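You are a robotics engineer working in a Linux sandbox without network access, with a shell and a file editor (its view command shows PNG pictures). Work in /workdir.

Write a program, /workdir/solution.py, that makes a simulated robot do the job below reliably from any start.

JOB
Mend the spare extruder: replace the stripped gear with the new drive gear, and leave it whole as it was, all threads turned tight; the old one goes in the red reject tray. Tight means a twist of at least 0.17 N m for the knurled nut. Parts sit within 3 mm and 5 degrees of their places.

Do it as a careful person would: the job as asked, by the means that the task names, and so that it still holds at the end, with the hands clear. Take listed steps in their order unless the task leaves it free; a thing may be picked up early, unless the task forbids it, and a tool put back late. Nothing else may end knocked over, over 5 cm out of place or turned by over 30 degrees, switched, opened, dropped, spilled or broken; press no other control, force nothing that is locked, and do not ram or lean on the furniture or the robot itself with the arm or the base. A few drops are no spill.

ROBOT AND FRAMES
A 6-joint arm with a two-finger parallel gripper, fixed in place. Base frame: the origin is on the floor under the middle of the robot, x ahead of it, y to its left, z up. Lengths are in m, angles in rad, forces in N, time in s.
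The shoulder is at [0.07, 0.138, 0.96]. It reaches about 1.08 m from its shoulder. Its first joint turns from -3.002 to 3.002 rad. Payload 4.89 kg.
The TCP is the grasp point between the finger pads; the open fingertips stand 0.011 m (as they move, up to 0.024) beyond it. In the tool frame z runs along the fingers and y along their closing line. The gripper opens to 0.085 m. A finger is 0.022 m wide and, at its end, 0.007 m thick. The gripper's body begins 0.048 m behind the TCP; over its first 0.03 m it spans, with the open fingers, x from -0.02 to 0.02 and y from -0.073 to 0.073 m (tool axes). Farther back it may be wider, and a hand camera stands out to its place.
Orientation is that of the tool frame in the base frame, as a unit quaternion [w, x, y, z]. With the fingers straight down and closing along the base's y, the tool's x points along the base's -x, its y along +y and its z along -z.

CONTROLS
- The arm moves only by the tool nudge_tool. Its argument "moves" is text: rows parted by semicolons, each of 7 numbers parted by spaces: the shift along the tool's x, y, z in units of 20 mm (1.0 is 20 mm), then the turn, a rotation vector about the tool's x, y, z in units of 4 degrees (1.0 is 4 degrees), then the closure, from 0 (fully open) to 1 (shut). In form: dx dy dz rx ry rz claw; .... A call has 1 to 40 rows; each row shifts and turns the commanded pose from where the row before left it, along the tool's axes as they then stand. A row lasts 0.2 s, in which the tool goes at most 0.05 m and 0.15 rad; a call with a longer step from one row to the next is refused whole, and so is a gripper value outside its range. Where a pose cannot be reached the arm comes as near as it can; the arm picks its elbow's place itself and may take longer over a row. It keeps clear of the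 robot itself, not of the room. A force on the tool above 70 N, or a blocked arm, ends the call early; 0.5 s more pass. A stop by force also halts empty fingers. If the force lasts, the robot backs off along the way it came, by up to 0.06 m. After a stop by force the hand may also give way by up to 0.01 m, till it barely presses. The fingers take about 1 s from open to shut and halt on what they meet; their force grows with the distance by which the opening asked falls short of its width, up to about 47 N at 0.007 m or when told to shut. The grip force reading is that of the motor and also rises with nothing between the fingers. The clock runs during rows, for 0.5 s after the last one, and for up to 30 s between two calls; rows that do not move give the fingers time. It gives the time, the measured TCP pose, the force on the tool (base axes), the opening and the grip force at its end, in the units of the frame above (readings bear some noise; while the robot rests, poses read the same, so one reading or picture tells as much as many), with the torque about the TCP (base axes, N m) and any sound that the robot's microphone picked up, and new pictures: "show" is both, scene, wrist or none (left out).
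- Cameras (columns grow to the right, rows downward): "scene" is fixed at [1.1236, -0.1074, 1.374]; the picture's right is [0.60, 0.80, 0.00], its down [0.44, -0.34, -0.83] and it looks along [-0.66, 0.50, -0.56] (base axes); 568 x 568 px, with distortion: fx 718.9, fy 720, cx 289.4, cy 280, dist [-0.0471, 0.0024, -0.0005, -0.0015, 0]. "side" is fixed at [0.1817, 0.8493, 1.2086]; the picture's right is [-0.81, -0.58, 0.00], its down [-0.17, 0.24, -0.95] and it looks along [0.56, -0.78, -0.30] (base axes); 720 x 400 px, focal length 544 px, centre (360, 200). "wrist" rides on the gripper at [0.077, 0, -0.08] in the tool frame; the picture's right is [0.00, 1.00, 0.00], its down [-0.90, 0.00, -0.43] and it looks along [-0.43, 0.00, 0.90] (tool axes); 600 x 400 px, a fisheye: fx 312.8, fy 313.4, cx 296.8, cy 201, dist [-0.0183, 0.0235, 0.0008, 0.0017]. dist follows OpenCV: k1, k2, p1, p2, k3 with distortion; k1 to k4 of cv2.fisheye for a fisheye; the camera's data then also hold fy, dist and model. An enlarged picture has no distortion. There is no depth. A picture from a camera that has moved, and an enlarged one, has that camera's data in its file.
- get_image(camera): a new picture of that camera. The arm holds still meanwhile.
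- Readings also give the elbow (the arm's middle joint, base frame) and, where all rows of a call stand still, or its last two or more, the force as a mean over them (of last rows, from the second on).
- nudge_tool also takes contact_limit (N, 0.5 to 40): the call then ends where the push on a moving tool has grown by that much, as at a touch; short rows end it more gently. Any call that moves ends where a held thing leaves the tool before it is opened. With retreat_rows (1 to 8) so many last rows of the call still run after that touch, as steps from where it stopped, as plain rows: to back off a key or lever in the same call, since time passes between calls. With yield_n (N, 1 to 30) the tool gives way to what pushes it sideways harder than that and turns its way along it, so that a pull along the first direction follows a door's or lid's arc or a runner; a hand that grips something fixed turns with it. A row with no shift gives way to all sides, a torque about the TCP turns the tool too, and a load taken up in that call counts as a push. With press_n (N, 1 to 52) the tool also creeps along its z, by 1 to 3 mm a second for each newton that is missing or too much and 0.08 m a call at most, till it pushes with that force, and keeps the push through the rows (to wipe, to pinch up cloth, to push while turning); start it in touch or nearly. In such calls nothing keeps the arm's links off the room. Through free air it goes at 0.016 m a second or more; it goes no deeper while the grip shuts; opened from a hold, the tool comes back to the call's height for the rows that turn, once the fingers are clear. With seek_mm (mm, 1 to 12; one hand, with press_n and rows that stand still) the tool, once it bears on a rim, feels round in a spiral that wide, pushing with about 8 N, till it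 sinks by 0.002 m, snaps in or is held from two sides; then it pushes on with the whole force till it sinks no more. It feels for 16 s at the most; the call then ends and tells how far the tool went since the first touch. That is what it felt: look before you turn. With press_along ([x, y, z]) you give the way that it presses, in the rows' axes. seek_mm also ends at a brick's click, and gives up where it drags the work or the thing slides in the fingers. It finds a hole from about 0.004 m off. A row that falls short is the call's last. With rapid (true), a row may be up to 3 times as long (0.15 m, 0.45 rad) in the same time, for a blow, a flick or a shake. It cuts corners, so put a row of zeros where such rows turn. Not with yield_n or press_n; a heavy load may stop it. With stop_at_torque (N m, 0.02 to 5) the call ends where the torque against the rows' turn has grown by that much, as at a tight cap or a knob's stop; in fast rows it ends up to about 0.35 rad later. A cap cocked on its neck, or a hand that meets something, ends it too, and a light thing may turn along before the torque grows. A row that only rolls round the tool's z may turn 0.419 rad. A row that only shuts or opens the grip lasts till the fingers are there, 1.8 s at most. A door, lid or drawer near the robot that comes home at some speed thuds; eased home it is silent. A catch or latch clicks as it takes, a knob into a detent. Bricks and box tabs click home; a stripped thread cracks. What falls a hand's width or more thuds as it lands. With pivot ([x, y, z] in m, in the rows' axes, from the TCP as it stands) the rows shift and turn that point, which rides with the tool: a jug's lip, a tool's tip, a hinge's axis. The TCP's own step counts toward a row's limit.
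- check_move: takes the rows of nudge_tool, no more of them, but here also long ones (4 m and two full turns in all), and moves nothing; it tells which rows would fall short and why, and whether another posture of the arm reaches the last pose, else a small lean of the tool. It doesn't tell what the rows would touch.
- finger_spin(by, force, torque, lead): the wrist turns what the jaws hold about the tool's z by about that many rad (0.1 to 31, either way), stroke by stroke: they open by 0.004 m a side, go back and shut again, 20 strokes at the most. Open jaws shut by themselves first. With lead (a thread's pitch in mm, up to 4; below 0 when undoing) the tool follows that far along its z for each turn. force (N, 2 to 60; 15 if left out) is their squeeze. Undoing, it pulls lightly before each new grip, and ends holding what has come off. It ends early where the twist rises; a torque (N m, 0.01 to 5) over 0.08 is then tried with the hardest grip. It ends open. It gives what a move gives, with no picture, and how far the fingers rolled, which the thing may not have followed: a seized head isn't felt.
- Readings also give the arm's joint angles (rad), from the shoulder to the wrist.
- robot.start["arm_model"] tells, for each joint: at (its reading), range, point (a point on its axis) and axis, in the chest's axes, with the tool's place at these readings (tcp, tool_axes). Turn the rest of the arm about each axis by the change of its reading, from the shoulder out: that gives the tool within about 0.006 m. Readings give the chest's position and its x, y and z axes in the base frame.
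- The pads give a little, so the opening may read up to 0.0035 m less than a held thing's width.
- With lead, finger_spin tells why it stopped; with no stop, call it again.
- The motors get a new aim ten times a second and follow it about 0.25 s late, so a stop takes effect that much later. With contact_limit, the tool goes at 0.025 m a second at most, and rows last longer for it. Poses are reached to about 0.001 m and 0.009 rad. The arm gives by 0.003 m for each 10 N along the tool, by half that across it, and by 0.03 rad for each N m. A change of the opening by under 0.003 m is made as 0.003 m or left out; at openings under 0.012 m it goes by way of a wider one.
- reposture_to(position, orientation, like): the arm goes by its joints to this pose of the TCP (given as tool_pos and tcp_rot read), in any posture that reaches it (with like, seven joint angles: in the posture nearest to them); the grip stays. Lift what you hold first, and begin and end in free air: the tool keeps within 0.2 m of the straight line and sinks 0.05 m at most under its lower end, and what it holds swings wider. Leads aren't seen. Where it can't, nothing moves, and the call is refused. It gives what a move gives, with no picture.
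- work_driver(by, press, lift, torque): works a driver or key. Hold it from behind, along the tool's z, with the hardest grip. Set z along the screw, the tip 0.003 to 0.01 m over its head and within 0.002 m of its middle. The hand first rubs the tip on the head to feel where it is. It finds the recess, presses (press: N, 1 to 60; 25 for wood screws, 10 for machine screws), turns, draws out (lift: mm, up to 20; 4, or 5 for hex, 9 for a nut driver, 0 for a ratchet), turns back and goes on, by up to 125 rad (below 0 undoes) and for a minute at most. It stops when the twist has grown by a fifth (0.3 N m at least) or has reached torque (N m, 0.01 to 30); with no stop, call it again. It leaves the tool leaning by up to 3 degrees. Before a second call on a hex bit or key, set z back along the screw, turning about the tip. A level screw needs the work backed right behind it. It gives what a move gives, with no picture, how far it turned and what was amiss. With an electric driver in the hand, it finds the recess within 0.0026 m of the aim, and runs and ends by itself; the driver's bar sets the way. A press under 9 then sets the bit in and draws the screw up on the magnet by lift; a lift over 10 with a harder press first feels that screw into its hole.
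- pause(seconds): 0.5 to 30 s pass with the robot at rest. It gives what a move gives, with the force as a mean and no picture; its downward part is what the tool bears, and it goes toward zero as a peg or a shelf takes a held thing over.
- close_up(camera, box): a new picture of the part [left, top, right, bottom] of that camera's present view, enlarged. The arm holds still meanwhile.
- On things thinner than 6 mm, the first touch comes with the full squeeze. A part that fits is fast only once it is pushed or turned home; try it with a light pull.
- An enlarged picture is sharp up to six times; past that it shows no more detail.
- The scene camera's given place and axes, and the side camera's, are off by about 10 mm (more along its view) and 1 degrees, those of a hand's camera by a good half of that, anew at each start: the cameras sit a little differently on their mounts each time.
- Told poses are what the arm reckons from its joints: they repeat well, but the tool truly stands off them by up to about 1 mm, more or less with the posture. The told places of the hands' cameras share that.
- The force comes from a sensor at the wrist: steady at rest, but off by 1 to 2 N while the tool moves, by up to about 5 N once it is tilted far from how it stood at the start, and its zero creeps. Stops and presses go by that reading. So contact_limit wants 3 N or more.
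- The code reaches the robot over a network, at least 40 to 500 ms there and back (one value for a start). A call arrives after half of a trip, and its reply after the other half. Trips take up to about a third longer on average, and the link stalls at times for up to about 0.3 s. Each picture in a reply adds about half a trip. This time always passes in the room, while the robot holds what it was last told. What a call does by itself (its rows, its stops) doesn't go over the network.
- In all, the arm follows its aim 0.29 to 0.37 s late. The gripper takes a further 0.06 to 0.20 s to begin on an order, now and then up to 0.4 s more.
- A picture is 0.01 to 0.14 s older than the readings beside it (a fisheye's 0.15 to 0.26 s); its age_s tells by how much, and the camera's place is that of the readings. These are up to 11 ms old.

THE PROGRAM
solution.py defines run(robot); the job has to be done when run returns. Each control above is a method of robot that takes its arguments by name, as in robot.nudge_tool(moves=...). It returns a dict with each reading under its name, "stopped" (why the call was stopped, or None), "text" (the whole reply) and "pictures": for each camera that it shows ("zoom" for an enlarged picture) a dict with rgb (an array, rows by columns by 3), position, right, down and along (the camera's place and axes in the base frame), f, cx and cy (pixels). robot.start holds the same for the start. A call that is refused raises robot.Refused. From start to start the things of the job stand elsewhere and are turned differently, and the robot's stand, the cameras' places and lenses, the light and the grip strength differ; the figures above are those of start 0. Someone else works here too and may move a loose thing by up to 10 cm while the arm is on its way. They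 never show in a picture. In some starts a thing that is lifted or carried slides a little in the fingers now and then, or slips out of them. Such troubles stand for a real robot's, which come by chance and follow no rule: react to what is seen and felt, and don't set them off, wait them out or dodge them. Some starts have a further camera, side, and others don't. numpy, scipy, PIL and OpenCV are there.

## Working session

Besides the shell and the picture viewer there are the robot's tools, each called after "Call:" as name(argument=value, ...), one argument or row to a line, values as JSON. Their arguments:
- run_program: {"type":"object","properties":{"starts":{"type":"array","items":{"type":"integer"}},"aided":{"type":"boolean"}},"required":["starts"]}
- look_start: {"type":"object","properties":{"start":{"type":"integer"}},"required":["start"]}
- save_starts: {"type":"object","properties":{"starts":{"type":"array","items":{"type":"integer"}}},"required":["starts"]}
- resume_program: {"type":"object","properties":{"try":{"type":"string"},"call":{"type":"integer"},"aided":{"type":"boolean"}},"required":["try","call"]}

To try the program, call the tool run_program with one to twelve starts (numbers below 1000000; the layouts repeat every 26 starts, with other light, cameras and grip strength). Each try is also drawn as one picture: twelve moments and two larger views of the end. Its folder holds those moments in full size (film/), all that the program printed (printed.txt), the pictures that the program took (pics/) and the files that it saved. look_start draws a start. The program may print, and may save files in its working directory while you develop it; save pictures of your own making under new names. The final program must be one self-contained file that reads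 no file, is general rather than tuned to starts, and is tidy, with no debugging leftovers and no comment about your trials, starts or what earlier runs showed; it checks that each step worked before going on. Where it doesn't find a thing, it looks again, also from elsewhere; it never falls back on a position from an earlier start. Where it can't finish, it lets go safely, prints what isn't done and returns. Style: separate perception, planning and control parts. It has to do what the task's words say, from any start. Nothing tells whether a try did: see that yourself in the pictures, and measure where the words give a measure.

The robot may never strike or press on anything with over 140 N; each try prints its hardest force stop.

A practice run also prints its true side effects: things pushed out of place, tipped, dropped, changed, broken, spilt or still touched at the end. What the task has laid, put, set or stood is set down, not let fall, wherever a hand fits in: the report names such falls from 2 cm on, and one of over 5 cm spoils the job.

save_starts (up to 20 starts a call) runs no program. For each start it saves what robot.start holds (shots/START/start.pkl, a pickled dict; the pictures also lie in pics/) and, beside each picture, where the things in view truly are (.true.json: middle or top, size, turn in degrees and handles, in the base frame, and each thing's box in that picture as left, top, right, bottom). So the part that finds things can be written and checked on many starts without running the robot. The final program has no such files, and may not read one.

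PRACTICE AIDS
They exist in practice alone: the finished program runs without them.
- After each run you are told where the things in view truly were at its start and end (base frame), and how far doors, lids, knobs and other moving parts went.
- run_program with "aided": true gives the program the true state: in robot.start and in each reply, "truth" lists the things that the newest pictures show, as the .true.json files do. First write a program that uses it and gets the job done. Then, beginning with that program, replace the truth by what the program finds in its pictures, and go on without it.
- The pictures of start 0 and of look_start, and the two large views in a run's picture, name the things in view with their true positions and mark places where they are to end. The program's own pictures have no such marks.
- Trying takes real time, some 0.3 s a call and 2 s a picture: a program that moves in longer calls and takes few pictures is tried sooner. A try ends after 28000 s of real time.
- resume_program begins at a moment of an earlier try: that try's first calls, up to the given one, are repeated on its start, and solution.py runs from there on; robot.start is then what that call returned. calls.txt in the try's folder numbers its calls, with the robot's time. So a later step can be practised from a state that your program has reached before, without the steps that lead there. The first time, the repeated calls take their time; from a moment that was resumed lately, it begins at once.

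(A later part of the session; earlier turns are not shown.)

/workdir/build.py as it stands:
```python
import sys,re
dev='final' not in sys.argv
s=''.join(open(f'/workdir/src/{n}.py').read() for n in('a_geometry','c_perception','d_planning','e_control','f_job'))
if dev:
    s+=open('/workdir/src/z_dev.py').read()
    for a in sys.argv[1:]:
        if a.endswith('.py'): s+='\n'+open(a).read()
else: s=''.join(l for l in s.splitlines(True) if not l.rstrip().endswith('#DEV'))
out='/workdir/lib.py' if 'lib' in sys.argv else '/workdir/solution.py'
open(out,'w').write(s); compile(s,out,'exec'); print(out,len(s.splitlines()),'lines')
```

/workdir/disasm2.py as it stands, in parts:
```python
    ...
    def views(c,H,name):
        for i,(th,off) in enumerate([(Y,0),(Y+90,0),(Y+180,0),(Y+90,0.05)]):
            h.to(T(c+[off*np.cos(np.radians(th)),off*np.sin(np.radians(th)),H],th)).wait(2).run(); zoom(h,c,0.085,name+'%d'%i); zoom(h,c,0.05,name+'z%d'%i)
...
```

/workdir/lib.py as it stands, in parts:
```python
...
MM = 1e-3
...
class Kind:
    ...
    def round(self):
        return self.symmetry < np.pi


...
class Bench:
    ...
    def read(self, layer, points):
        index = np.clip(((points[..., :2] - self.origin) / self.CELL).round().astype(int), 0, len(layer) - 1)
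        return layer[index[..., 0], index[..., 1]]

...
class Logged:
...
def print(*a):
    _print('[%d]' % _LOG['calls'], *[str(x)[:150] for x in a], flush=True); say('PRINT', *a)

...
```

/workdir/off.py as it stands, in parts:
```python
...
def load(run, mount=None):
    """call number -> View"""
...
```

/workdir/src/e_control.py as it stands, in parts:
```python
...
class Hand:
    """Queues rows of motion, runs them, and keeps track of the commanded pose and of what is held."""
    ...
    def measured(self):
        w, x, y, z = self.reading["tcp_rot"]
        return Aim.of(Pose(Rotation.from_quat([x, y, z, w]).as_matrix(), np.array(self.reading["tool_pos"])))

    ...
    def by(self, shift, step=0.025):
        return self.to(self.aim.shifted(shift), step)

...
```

View /workdir/runs/028_start77/film.png

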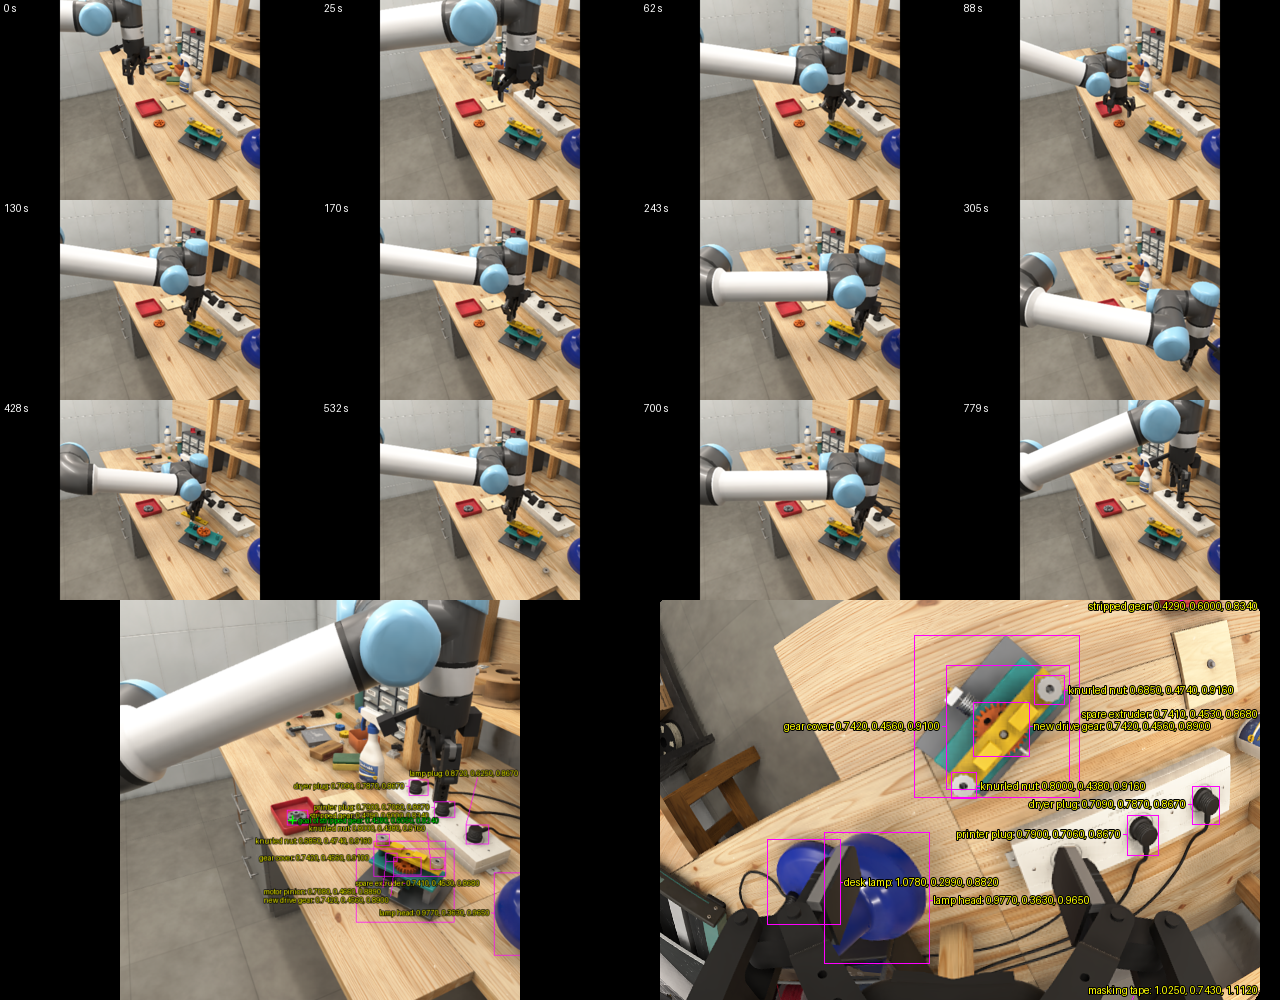

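```bash
cd /workdir; cat > t12.py <<'E'
import re,glob,pickle,numpy as np
from scipy.spatial.transform import Rotation
for run in sorted(glob.glob('runs/02[48]_start*')):
    V={v['call']:v for v in pickle.load(open(run+'/views.pkl','rb'))}
    L=open(run+'/log.txt').read().split('\n')
    for a,b in zip(L,L[1:]):
        m=re.search(r'\[(\d+) .*in hand: firm \[(.*?)\] (\S+) slid \[(.*?)\] tip (\S+) (\S+)',a)
        if not m: continue
        n=re.search(r'hold (.*?) (-?\d\.\d\d) true-seen \[(.*?)\]',b)
        f,s,t=(np.array(x.split(),float) for x in (m[2],m[4],n[3]))
        w,x,y,z=V[int(m[1])]['tool']['tcp_rot']; R=Rotation.from_quat([x,y,z,w]).as_matrix()
        firm=abs(f[0])<0.7 and float(m[3])>float(m[6])-0.03
        true=R.T@t+(f if firm else s)
        if not firm: print(run[5:],m[1],n[1][:12],'firm',np.round(f[:2],1),m[3],'slid',np.round(s,1),m[5],m[6],'true',np.round(true,1))
E
python3 t12.py
cat > x_push.py <<'E'
def run(robot):
    robot = Logged(robot)
    hand = Hand(robot); hand.claw = 1.0
    d = np.array([0.0599, 0.0038, 0]); 
    def go(name, shift, step, **g):
        p = hand.measured.p; s = hand.by(shift, step).run(**g)
        print(name, s, np.round((hand.measured.p - p)/MM, 1), hand.reading['ft_force'], hand.reading['torque'])
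        hand.aim = hand.measured
    go('cl40 5mm', d, 5*MM, contact_limit=40)
    go('back', -d*0.9, 5*MM, contact_limit=40)
    go('cl25 2mm', d*0.9, 2*MM, contact_limit=25)
    go('back', -d*0.9, 5*MM, contact_limit=40)
    for k in range(4): go('free 2mm', d*0.22, 2*MM)
E
python3 build.py x_push.py
```

```text
024_start15 76 first knurle firm [-0.8 -0.1] 0.72 slid [-1.4 -0.2  1. ] 1.2 0.75 true [-1.3 -0.1 -0.5]
024_start16 77 first knurle firm [-0.1 -0.1] 0.61 slid [-0.7 -0.2  0.7] 1.6 0.67 true [ 0.1  0.3 -0. ]
024_start16 203 first knurle firm [-2.2 -0.5] 0.73 slid [-1.  -0.5 -1.2] 2.6 0.77 true [ 0.5 -0.6 -1.7]
024_start17 114 second knurl firm [-0.2 -0.3] 0.75 slid [-1.  -0.2  1.5] 0.9 0.78 true [-0.2 -0.3  0.4]
024_start17 348 second knurl firm [ 0.9 -0. ] 0.61 slid [-0.8 -0.1  3.1] 0.8 0.80 true [0.4 0.5 1.4]
024_start18 78 first knurle firm [-0.9  0.3] 0.71 slid [-1.5  0.3  1. ] 1.3 0.77 true [-0.6  0.6 -0.4]
024_start18 117 second knurl firm [-0.5  0. ] 0.65 slid [-1.2 -0.   1.3] 1.4 0.71 true [-0.4 -0.6 -0.6]
024_start18 130 gear cover firm [-0.7 -0.3] 0.70 slid [-0.1 -0.3 -0.6] 0.2 0.71 true [-0.6 -0.8 -0.4]
024_start18 145 stripped gea firm [-0.8 -0.2] 0.54 slid [-0.4 -0.2 -0.5] 0.2 0.54 true [-0.5 -0.5 -0.7]
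024_start19 88 first knurle firm [ 0.5 -0.5] 0.36 slid [-1.1 -0.5  1.8] -1.6 0.50 true [ 0.2  0.5 -0. ]
024_start19 126 second knurl firm [ 0.  -0.8] 0.52 slid [-1.6 -0.8  1.6] -1.7 0.59 true [-0.6 -0.  -0.5]
024_start19 156 stripped gea firm [-0.8 -0.6] 0.49 slid [-0.7 -0.6 -0.2] -0.2 0.49 true [-0.   0.2 -1.2]
024_start20 78 first knurle firm [0.6 0.1] 0.75 slid [-0.3  0.   1.5] 1.2 0.80 true [ 0.2  0.9 -0.3]
024_start20 117 second knurl firm [0.3 0.5] 0.75 slid [-0.4  0.4  1.1] 1.3 0.78 true [-0.1 -0.  -1. ]
024_start20 258 second knurl firm [-1.6  0.2] 0.06 slid [-9.8 -0.2  0.3] 1.0 0.80 true [-9.7  0.1 -1.5]
024_start21 74 first knurle firm [-0.2 -0.4] 0.48 slid [-1.3 -0.4  1.2] 1.8 0.57 true [ 1.5  0.6 -1.5]
024_start21 112 second knurl firm [-0.4  0.1] 0.52 slid [-1.3 -0.   1.2] 1.5 0.63 true [ 1.3  0.9 -1. ]
024_start21 142 stripped gea firm [-0.2  0. ] 0.48 slid [-0.4  0.1  0.4] 0.4 0.51 true [ 1.5 -0.  -0.6]
024_start21 157 new drive ge firm [ 0.2 -0.2] 0.51 slid [-0.3 -0.3  0.6] -0.4 0.54 true [ 0.8 -0.3 -0.7]
024_start21 196 first knurle firm [-2.  -0.3] 0.62 slid [-0.8 -0.2 -1.3] -1.1 0.64 true [ 2.3  0.3 -3.9]
024_start21 275 first knurle firm [-0.4  0.3] 0.51 slid [-1.7  0.1  1.5] 1.5 0.59 true [ 1.2  0.2 -0.9]
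024_start21 288 first knurle firm [-2.5 -0.3] 0.64 slid [-1.7 -0.2 -0.9] 1.5 0.63 true [ 1.1  0.6 -2.4]
024_start21 433 second knurl firm [-0.3 -0. ] 0.53 slid [-1.5 -0.3  1.4] 1.0 0.62 true [ 1.8  0.3 -1.4]
024_start22 80 first knurle firm [-0.8  0.5] 0.70 slid [-1.1  0.4  0.5] 0.8 0.72 true [ 0.3  0.2 -0.1]
024_start22 118 second knurl firm [-0.5  0.1] 0.69 slid [-1.3  0.1  1.3] 1.0 0.74 true [-0.1  1.  -0.2]
024_start22 280 second knurl firm [-0.4  0.2] 0.71 slid [-1.   0.2  0.7] -0.6 0.74 true [ 0.1 -0.2 -0.4]
024_start23 75 first knurle firm [-0.7 -0.2] 0.69 slid [-1.3 -0.2  0.9] 0.6 0.74 true [-0.1  0.2  0.7]
024_start23 114 second knurl firm [-0.3 -0. ] 0.67 slid [-0.9 -0.   1. ] 1.3 0.73 true [-0.3 -0.   0.1]
024_start23 218 gear cover firm [0.1 0.1] 0.39 slid [-0.1  0.3  3.5] -0.2 0.67 true [ 0.  -0.5  4.5]
028_start52 89 first knurle firm [ 0.  -0.3] 0.46 slid [-1.1 -0.3  1.1] 1.1 0.56 true [-0.3  0.3  0.2]
028_start52 129 second knurl firm [0.1 0.4] 0.50 slid [-0.4  0.4  0.8] 0.9 0.55 true [-0.2  1.1  0.6]
028_start52 184 new drive ge firm [-0.7 -0.1] 0.47 slid [-0.9 -0.1  0.3] 0.0 0.48 true [-1.3 -0.1  0.3]
028_start52 231 first knurle firm [0.1 0.2] 0.52 slid [-0.4  0.2  0.6] -1.8 0.57 true [ 1.1  1.2 -0.7]
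028_start52 291 second knurl firm [-0.8 -0.1] 0.57 slid [-0.3 -0.1 -0.5] 0.8 0.58 true [ 0.3  0.8 -0.2]
028_start59 142 second knurl firm [-0.3  0.8] 0.70 slid [-1.1  0.6  1. ] 1.1 0.74 true [-0.1  0.9  0. ]
028_start59 224 gear cover firm [-0.3  0.3] 0.65 slid [ 0.5  0.3 -0.4] -0.1 0.68 true [ 0.8 -0.1 -0.9]
028_start61 89 first knurle firm [-1.   0.1] 0.55 slid [-1.5  0.   0.6] 1.2 0.59 true [-0.6 -0.5 -1. ]
028_start61 128 second knurl firm [-0.4  0.4] 0.49 slid [-2.   0.2  1.8] 0.6 0.60 true [-0.1 -0.3 -0. ]
028_start61 146 gear cover firm [0.6 0.1] 0.39 slid [ 0.4 -0.1  2.7] -0.0 0.63 true [-0.4 -0.4  2.4]
028_start61 182 new drive ge firm [1.2 0.3] 0.26 slid [-0.4  0.1  3.2] -0.1 0.49 true [-0.4  0.1  2.8]
028_start62 105 first knurle firm [-0.4  0.5] 0.47 slid [-1.5  0.5  1.6] 1.5 0.65 true [0.5 0.3 0.1]
028_start62 145 second knurl firm [-0.4  0.4] 0.60 slid [-1.3  0.3  1.6] 1.2 0.70 true [ 0.8  0.1 -0.2]
028_start62 195 new drive ge firm [-0.3  0.5] 0.41 slid [-0.6  0.5  0.4] 1.5 0.49 true [-0.   0.7 -0.8]
028_start62 249 first knurle firm [-0.7  0.4] 0.58 slid [-0.5  0.6 -0.3] 1.4 0.62 true [ 0.4 -0.5 -1.6]
028_start64 100 first knurle firm [-0.1 -0.1] 0.64 slid [-1.1 -0.1  1.6] 0.9 0.72 true [ 0.1 -0.3 -0.5]
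028_start64 141 second knurl firm [-0.  -0.4] 0.68 slid [-0.6 -0.3  1. ] 1.2 0.74 true [ 0.6 -0.5 -0.1]
028_start65 91 first knurle firm [-0.6  0.2] 0.65 slid [-1.1  0.2  0.8] 1.2 0.70 true [-0.3  0.1 -0.5]
028_start65 132 second knurl firm [-1.   0.1] 0.56 slid [-1.9  0.2  1.3] 0.9 0.64 true [-0.5  0.4 -0. ]
028_start65 188 new drive ge firm [0.1 0. ] 0.43 slid [-0.3  0.   0.7] 0.3 0.47 true [-0.3  0.4  0.6]
028_start65 233 first knurle firm [-0.5 -0. ] 0.53 slid [-0.4 -0.1 -0.1] 1.3 0.57 true [ 0.6 -0.2 -0.5]
028_start65 315 second knurl firm [0.1 0.1] 0.46 slid [-2.2  0.2  2.6] -1.4 0.56 true [ 0.4 -0.3  1. ]
028_start65 320 second knurl firm [ 0.3 -0.3] 0.69 slid [ 0.9 -0.3 -0.8] 2.3 0.73 true [ 2.5 -0.  -1.6]
028_start66 87 first knurle firm [-0.7 -0.2] 0.68 slid [-1.4 -0.1  1.2] 1.2 0.73 true [-0.4 -0.1 -0.4]
028_start66 128 second knurl firm [-0.5  0.2] 0.67 slid [-1.4  0.2  1.4] 0.9 0.73 true [ 0.1 -0.2 -0.2]
028_start66 234 first knurle firm [-0.7  0.2] 0.77 slid [-0.6  0.2 -0.1] 0.7 0.77 true [ 0.5  0.6 -1.5]
028_start69 90 first knurle firm [-0.2  0.6] 0.60 slid [-1.4  0.5  2. ] 1.3 0.73 true [0.2 1.2 0. ]
028_start69 131 second knurl firm [0.1 0.3] 0.69 slid [-1.   0.2  1.8] 1.2 0.76 true [ 0.3  0.3 -0.5]
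028_start71 109 first knurle firm [-0.4 -0.1] 0.49 slid [-1.2 -0.   1.1] -1.6 0.54 true [-0.7 -0.2 -0.9]
028_start71 149 second knurl firm [ 0.  -0.2] 0.60 slid [-0.9 -0.4  1.2] 1.2 0.68 true [-0.4 -0.2 -0.2]
028_start71 163 gear cover firm [ 0.7 -0.5] 0.48 slid [ 0.7 -0.2  2.2] -0.1 0.69 true [-0.3 -0.1  2. ]
028_start73 93 first knurle firm [-0.2 -0. ] 0.51 slid [-2.  -0.1  2.1] -1.5 0.59 true [-0.1 -0.1  0.6]
028_start73 133 second knurl firm [-0.4  0.5] 0.52 slid [-1.5  0.3  1.3] 1.2 0.62 true [ 0.3  0.3 -0.3]
028_start73 230 first knurle firm [-1.   0.5] 0.56 slid [ 0.2  0.4 -1.4] 1.6 0.59 true [ 1.2 -0.1 -1.7]
028_start73 287 second knurl firm [-0.6 -0. ] 0.60 slid [-0.6  0.   0.1] 1.6 0.63 true [-0.  -0.1 -1.6]
028_start76 103 first knurle firm [-1.4  1. ] 0.73 slid [-1.6  0.9  0.3] 1.0 0.75 true [-0.8  0.3 -1.5]
028_start76 143 second knurl firm [-0.5  0.7] 0.76 slid [-1.   0.6  0.7] 1.0 0.79 true [-0.1  0.4  0.3]
028_start76 249 first knurle firm [-0.7  0.6] 0.73 slid [-0.6  0.6 -0.2] 1.5 0.73 true [-0.   0.4 -1.3]
028_start76 303 second knurl firm [-0.8  0.1] 0.50 slid [-1.4  0.1  1. ] 0.9 0.55 true [-0.3  0.2 -0.6]
028_start77 90 first knurle firm [ 0.2 -0. ] 0.73 slid [-0.6 -0.1  1.3] 0.8 0.76 true [ 0.1 -0.3 -1. ]
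028_start77 132 second knurl firm [-0.2 -0. ] 0.73 slid [-0.7 -0.2  0.9] 1.0 0.76 true [-1.2 -0.4 -0.2]
028_start77 150 gear cover firm [ 0.7 -0.2] 0.70 slid [ 0.8 -0.2 -0.2] -0.1 0.70 true [-0.6 -0.2 -0.5]
028_start77 234 first knurle firm [-0.3 -0.3] 0.52 slid [-0.3 -0.4  0. ] 1.4 0.55 true [ 0.8 -0.5 -1.4]
028_start77 294 second knurl firm [-0.2  0.2] 0.52 slid [-0.6  0.2  0.7] 1.0 0.57 true [-0.1 -0.3 -0.7]
/workdir/solution.py 2034 lines
```

Call:
resume_program(
  try="runs/028_start76",
  call=361,
)

```text
start 76: the program ran to its end; ended at 840 s after 8 calls; force stops 0; side effects: ex cover is still touched; picture: runs/029_start76/film.png
truly, at the start (base frame, m): spare extruder middle [0.914, 0.204, 0.868], turned -11.0 degrees; motor pinion middle [0.879, 0.214, 0.889], turned 7.0 degrees; new drive gear middle [0.869, 0.41, 0.83], turned -107.0 degrees; gear cover middle [0.914, 0.207, 0.91], turned -11.0 degrees; knurled nut middle [0.855, 0.218, 0.916], turned -11.0 degrees; knurled nut middle [0.973, 0.196, 0.916], turned -11.0 degrees; stripped gear middle [0.914, 0.207, 0.89], turned -11.0 degrees; red reject tray top [0.675, 0.286, 0.824], turned -45.0 degrees; red reject tray middle [0.675, 0.286, 0.832], turned -45.0 degrees
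truly, at the end (base frame, m): spare extruder middle [0.908, 0.203, 0.868], turned -10.0 degrees; motor pinion middle [0.874, 0.213, 0.889], turned 8.0 degrees; new drive gear middle [0.909, 0.207, 0.89], turned -107.0 degrees; gear cover middle [0.908, 0.207, 0.91], turned -11.0 degrees; knurled nut middle [0.85, 0.218, 0.916], turned -175.0 degrees; knurled nut middle [0.968, 0.196, 0.916], turned -133.0 degrees; stripped gear middle [0.675, 0.286, 0.834], turned -10.0 degrees; red reject tray top [0.675, 0.286, 0.824], turned -45.0 degrees; printer plug middle [1.038, 0.387, 0.867], turned -45.0 degrees; parts board middle [0.785, 0.369, 0.829], turned -43.0 degrees; lamp plug middle [1.119, 0.306, 0.867], turned -45.0 degrees; red reject tray middle [0.675, 0.286, 0.832], turned -45.0 degrees; dryer plug middle [0.957, 0.469, 0.867], turned -45.0 degrees; lamp head middle [1.205, 0.06, 0.977], turned to -0.0 degrees (shut 0.0, open 60.0); alcohol spray bottle middle [0.799, 0.544, 0.932], turned -31.0 degrees; spray bottle trigger middle [0.773, 0.56, 1.0], turned to -0.0 degrees (shut 0.0, open 20.0)
truly, parts that move: lamp head turns from 0 (shut) to 60 (open) degrees: -0 at the start, -0 to -0 on the way, -0 at the end; spray bottle trigger turns from 0 (shut) to 20 (open) degrees: -0 at the start, -0 to -0 on the way, -0 at the end
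[1] cl40 5mm False [57.3  3.7 -1. ] [-10.6, -0.4, -0.6] [-0.02, 0.0, 0.03]
[2] back False [-49.4  -3.8   0. ] [7.8, 1.4, -0.2] [0.0, 0.09, 0.01]
[3] cl25 2mm False [50.3  4.4 -0.1] [-10.2, -0.5, 0.3] [-0.05, -0.1, -0.02]
[4] back False [-49.2  -3.7  -0.1] [8.9, 0.4, -0.5] [0.04, -0.04, 0.02]
[5] free 2mm False [7.7 1.2 0.2] [-9.9, -0.9, -0.6] [-0.01, 0.04, 0.04]
[6] free 2mm False [13.1  1.3 -0.2] [-8.8, -0.3, -0.1] [-0.05, 0.24, 0.02]
[7] free 2mm False [13.7  1.3  0.1] [-9.6, -0.9, 0.1] [-0.02, 0.22, 0.05]
[8] free 2mm False [12.2  0.9 -0.2] [-9.3, -0.7, -0.5] [-0.01, 0.22, 0.01]
```

```bash
cd /workdir; wc -l src/*; cat build.py; cat /tmp/ed1.py; cat src/a_geometry.py
```

```text
  290 src/a_geometry.py
  514 src/c_perception.py
  400 src/d_planning.py
  142 src/e_control.py
  626 src/f_job.py
   48 src/z_dev.py
 2020 total
import sys,re
dev='final' not in sys.argv
s=''.join(open(f'/workdir/src/{n}.py').read() for n in('a_geometry','c_perception','d_planning','e_control','f_job'))
if dev:
    s+=open('/workdir/src/z_dev.py').read()
    for a in sys.argv[1:]:
        if a.endswith('.py'): s+='\n'+open(a).read()
else: s=''.join(l for l in s.splitlines(True) if not l.rstrip().endswith('#DEV'))
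out='/workdir/lib.py' if 'lib' in sys.argv else '/workdir/solution.py'
open(out,'w').write(s); compile(s,out,'exec'); print(out,len(s.splitlines()),'lines')
import re
def sub(path, old, new, count=1):
    s = open(path).read()
    assert s.count(old) >= 1, (path, old[:60])
    assert count != 1 or s.count(old) == 1, (path, 'many', old[:60])
    open(path, 'w').write(s.replace(old, new))
def between(path, start, end, new):
    s = open(path).read()
    i = s.index(start); j = s.index(end, i + 1) if end else len(s)
    open(path, 'w').write(s[:i] + new + s[j:])
A, C, D, E, F = (f'/workdir/src/{n}.py' for n in ('a_geometry', 'c_perception', 'd_planning', 'e_control', 'f_job'))
"""Mend the spare extruder: swap its stripped gear for the new one and close it up again.

The file has five parts: geometry (poses and the parts' shapes), perception (pictures to poses),
planning (grasps, places and paths), control (guarded motions) and the job itself.
Lengths are in metres, except in the shape definitions, which are in millimetres.
"""
import copy
import functools
import itertools
import re
from dataclasses import dataclass, field, replace

import cv2
import numpy as np
from scipy import ndimage
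from scipy.spatial.transform import Rotation

MM = 1e-3
DEG = np.pi / 180
EX, EY, UP = np.eye(3)


class Trouble(Exception):
    """A step did not work."""


class Dropped(Trouble):
    """The held part left the fingers."""


class Bumped(Trouble):
    """The hand met something where none was expected."""


# ======================================================================================
# Geometry
# ======================================================================================

def rot(vector):
    return Rotation.from_rotvec(np.array(vector, float)).as_matrix()


def rotvec(matrix):
    return Rotation.from_matrix(matrix).as_rotvec()


def norm(vectors):
    return np.linalg.norm(vectors, axis=-1)


def unit(vectors):
    return vectors / np.maximum(norm(vectors), 1e-12)[..., None]


def heading(angle):
    return np.array([np.cos(angle), np.sin(angle), 0.0])


def wrap(angle, period=2 * np.pi):
    return (angle + period / 2) % period - period / 2


def grid(*axes):
    return np.stack(np.meshgrid(*axes, indexing="ij"), -1).reshape(-1, len(axes))


@dataclass(frozen=True, eq=False)
class Pose:
    """A rigid transform; calling it maps points."""
    R: np.ndarray
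    p: np.ndarray

    def __matmul__(self, other):
        return Pose(self.R @ other.R, self.R @ other.p + self.p)

    def __call__(self, points):
        return np.asarray(points) @ self.R.T + self.p

    def shifted(self, shift):
        return Pose(self.R, self.p + shift)

    @property
    def inv(self):
        return Pose(self.R.T, -self.R.T @ self.p)

    @property
    def yaw(self):
        return np.arctan2(self.R[1, 0], self.R[0, 0])

    @property
    def tilt(self):
        return np.arccos(np.clip(self.R[2, 2], -1, 1))


def level(position=(0, 0, 0), yaw=0.0):
    return Pose(rot(UP * yaw), np.array(position, float))


def circle(radius, x=0.0, y=0.0, lobes=0, depth=0.0):
    count = 6 * lobes or int(np.clip(radius * 4, 16, 60))
    angle = np.arange(count) * 2 * np.pi / count
    radius = radius - depth * (1 - np.cos(lobes * angle)) / 2
    return np.c_[x + radius * np.cos(angle), y + radius * np.sin(angle)]


def oblong(length, width, x=0.0, y=0.0):
    return np.array([[1, 1], [-1, 1], [-1, -1], [1, -1]]) * [length / 2, width / 2] + [x, y]


def side_normals(outline):
    along = np.roll(outline, -1, 0) - outline
    return unit(np.c_[along[:, 1], -along[:, 0], np.zeros(len(along))])


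class Shape:
    """A rigid thing as edge samples to match with pictures, and convex solids that hide or collide."""

    def __init__(self, spacing=2.5):
        self.spacing = spacing
        self.edges = np.zeros((0, 4, 3))        # point, tangent and the two faces' normals
        self.outline_only = np.zeros(0, bool)   # a seam of a round wall shows only as its silhouette
        self.solids = []
        self.skin = np.zeros((0, 3))            # points along the solids' edges

    def _edge(self, start, end, normal1, normal2, outline_only=False):
        count = max(1, round(norm(end - start) / self.spacing))
        rows = [[(start + t * (end - start)) * MM, unit(end - start), normal1, normal2]
                for t in (np.arange(count) + 0.5) / count]
        self.edges = np.concatenate([self.edges, rows])
        self.outline_only = np.r_[self.outline_only, [outline_only] * count]

    def rim(self, outline, z, facing=1, wall=False):
        """The edge of a flat face that looks up (facing 1) or down (-1)."""
        for a, b, normal in zip(outline, np.roll(outline, -1, 0), side_normals(outline)):
            self._edge(np.r_[a, z], np.r_[b, z], UP * facing, normal if wall else UP * facing)
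        return self

    def solid(self, outline, bottom, top):
        outline = outline[::max(1, len(outline) // 12)]
        normals = side_normals(outline)
        offsets = np.r_[(normals[:, :2] * outline).sum(1), top, -bottom]
        self.solids.append((np.vstack([normals, UP, -UP]), offsets * MM))
        ring = np.vstack([np.linspace(a, b, int(norm(b - a) / 12) + 1, endpoint=False)
                          for a, b in zip(outline, np.roll(outline, -1, 0))])
        for z in np.linspace(bottom, top, int((top - bottom) / 20) + 2):
            self.skin = np.vstack([self.skin, np.c_[ring, np.full(len(ring), z)] * MM])
        return self

    def prism(self, outline, bottom, top, foot=True):
        self.rim(outline, top, wall=True)
        if foot:
            self.rim(outline, bottom, -1, wall=True)
        normals = side_normals(outline)
        for corner, left, right in zip(outline, normals, np.roll(normals, 1, 0)):
            self._edge(np.r_[corner, bottom], np.r_[corner, top], left, right, len(outline) > 4)
        return self.solid(outline, bottom, top)

    def carrying(self, riders):
        """A copy that also has the solids of the (shape, pose) riders."""
        whole = copy.copy(self)
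        whole.solids = self.solids + [(normals @ pose.R.T, offsets + normals @ pose.R.T @ pose.p)
                                      for shape, pose in riders for normals, offsets in shape.solids]
        return whole

    def middle(self):
        return (self.skin.min(0) + self.skin.max(0)) / 2

    def radius(self):
        return norm(self.skin - self.middle).max()

    def hides(self, points, eye):
        """Which points cannot be seen from the eye (all in this shape's frame)."""
        hidden = np.zeros(len(points), bool)
        for normals, offsets in self.solids:
            gap, rate = offsets - 0.5 * MM - points @ normals.T, (eye - points) @ normals.T
            crossing = gap / np.where(np.abs(rate) < 1e-12, 1e-12, rate)
            enter = np.where(rate <= -1e-12, crossing, 0).max(1, initial=0)
            leave = np.where(rate > -1e-12, crossing, 1).min(1, initial=1)
            hidden |= enter < leave
        return hidden

    def depth(self, points):
        """How deep each point lies inside; negative outside."""
        return np.max([(offsets - points @ normals.T).min(-1) for normals, offsets in self.solids], 0)


# The assembly's frame has its origin on the bench under the shaft, with x along the studs (mm).
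GEAR_SEAT, COVER_SEAT, NUT_SEAT, NUT_HEIGHT = 60, 82, 89, 14
SHAFT_TIP, STUD_TIP, STUD_X = 87.3, 97.2, 60
TRAY_FLOOR = 4
THREAD_PITCH = 1 * MM
TOOTH_PITCH = 2 * np.pi / 26


def frame_shape():
    """The extruder without its loose parts; hot end and pinion are allowed for on either side."""
    shape = Shape(4).prism(oblong(170, 110), 0, 9.8).prism(oblong(143.8, 61.7), 51.5, 57)
    shape.solid(oblong(130, 46), 10, 51.5).solid(oblong(24, 136), 24, 48)
    shape.rim(circle(6.95), GEAR_SEAT).rim(circle(2.85), SHAFT_TIP).solid(circle(4), 57, SHAFT_TIP - 1)
    for side in (1, -1):
        shape.prism(circle(7, side * STUD_X), 57, COVER_SEAT, foot=False)
        shape.rim(circle(2, side * STUD_X), STUD_TIP).solid(circle(3, side * STUD_X), COVER_SEAT, STUD_TIP - 1)
        shape.solid(circle(8.5, side * 36), 57, 77)
    return shape


def cover_shape():
    shape = Shape(3).prism(oblong(144.1, 28), 0.2, 6.9)
    for x, radius in ((-STUD_X, 3.3), (0, 4.5), (STUD_X, 3.3)):
        shape.rim(circle(radius, x), 7).rim(circle(radius, x), 0, -1)
    for x in (-25, 25):
        shape.prism(oblong(25.4, 15.6, x), 7, 16.5, foot=False)
    return shape


def nut_shape():
    knurl = circle(11.9, lobes=12, depth=0.78)
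    shape = Shape(2).rim(knurl, NUT_HEIGHT, wall=True).rim(knurl, 4, -1, wall=True)
    shape.rim(circle(4.15), NUT_HEIGHT).rim(circle(4.15), 0, -1).rim(circle(7), 0, -1, wall=True)
    return shape.solid(circle(11.5), 4, NUT_HEIGHT).solid(circle(7), 0, 4)


def gear_shape():
    shape = Shape(2.5).prism(circle(9), 10, 20.6, foot=False).rim(circle(4.35), 20.6).rim(circle(4.35), 0, -1)
    for z, facing in ((10, 1), (0, -1)):
        shape.rim(circle(23.8), z, facing)
        for angle in np.arange(6) * 60 * DEG:
            shape.rim(circle(4.15, *16 * heading(angle)[:2]), z, facing)
    return shape.solid(circle(23.8), 0, 10).solid(circle(27.7), 0.5, 7)


def tray_shape():
    shape = Shape(4).rim(oblong(119.4, 109.6), 24).rim(oblong(114.5, 104.2), 24)
    shape.solid(oblong(119, 109), 0, TRAY_FLOOR)
    for side in (1, -1):
        shape.solid(oblong(3, 109, side * 58.5), 0, 23.5).solid(oblong(119, 3, 0, side * 53.5), 0, 23.5)
    return shape


@dataclass(frozen=True)
class Jaw:
    """A way to pinch a part (mm, in its frame): where, along which axis, and how far up the pads."""
    point: tuple
    axis: tuple
    width: float
    depth: float


@dataclass(frozen=True, eq=False)
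class Kind:
    shape: Shape
    symmetry: float         # the turn about its z after which it looks the same
    rolls: tuple = (0,)     # the tilts, in degrees, at which it can come to rest
    jaws: tuple = ()
    scrap: bool = False     # may end either way up

    @property
    def round(self):
        return self.symmetry < np.pi


FRAME = Kind(frame_shape(), np.pi)
TRAY = Kind(tray_shape(), np.pi)
NUT = Kind(nut_shape(), 30 * DEG, (0, 180, 90, 35), (Jaw((0, 0, 9), (0, 1, 0), 24, 4),))
GEAR = Kind(gear_shape(), 60 * DEG, (0, 180, 18, 150, 90, 40),
            (Jaw((0, 0, 15.5), (0, 1, 0), 18, 4.5), Jaw((0, 0, 5), (0, 1, 0), 55, 4)))
COVER = Kind(cover_shape(), np.pi, (0, 180, 90, 121, 30),
             (*(Jaw((x, 0, 3.5), (0, 1, 0), 28, 2.6) for x in (0, 25, -25)),
              *(Jaw((x, 0, 8.5), (0, 0, 1), 17, 2) for x in (25, -25))))


@dataclass(eq=False)
class Part:
    name: str
    kind: Kind
    colour: str = None      # none for bare metal
    seat: Pose = None       # its place on the extruder's frame
    pin: float = 0.0        # how far above the seat the shaft or stud that takes it ends
    pose: Pose = None       # none while it is held or lost
    last: Pose = None       # where it was last known to be

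    @property
    def shape(self):
        return self.kind.shape

    @property
    def middle(self):
        return self.pose(self.shape.middle)
```

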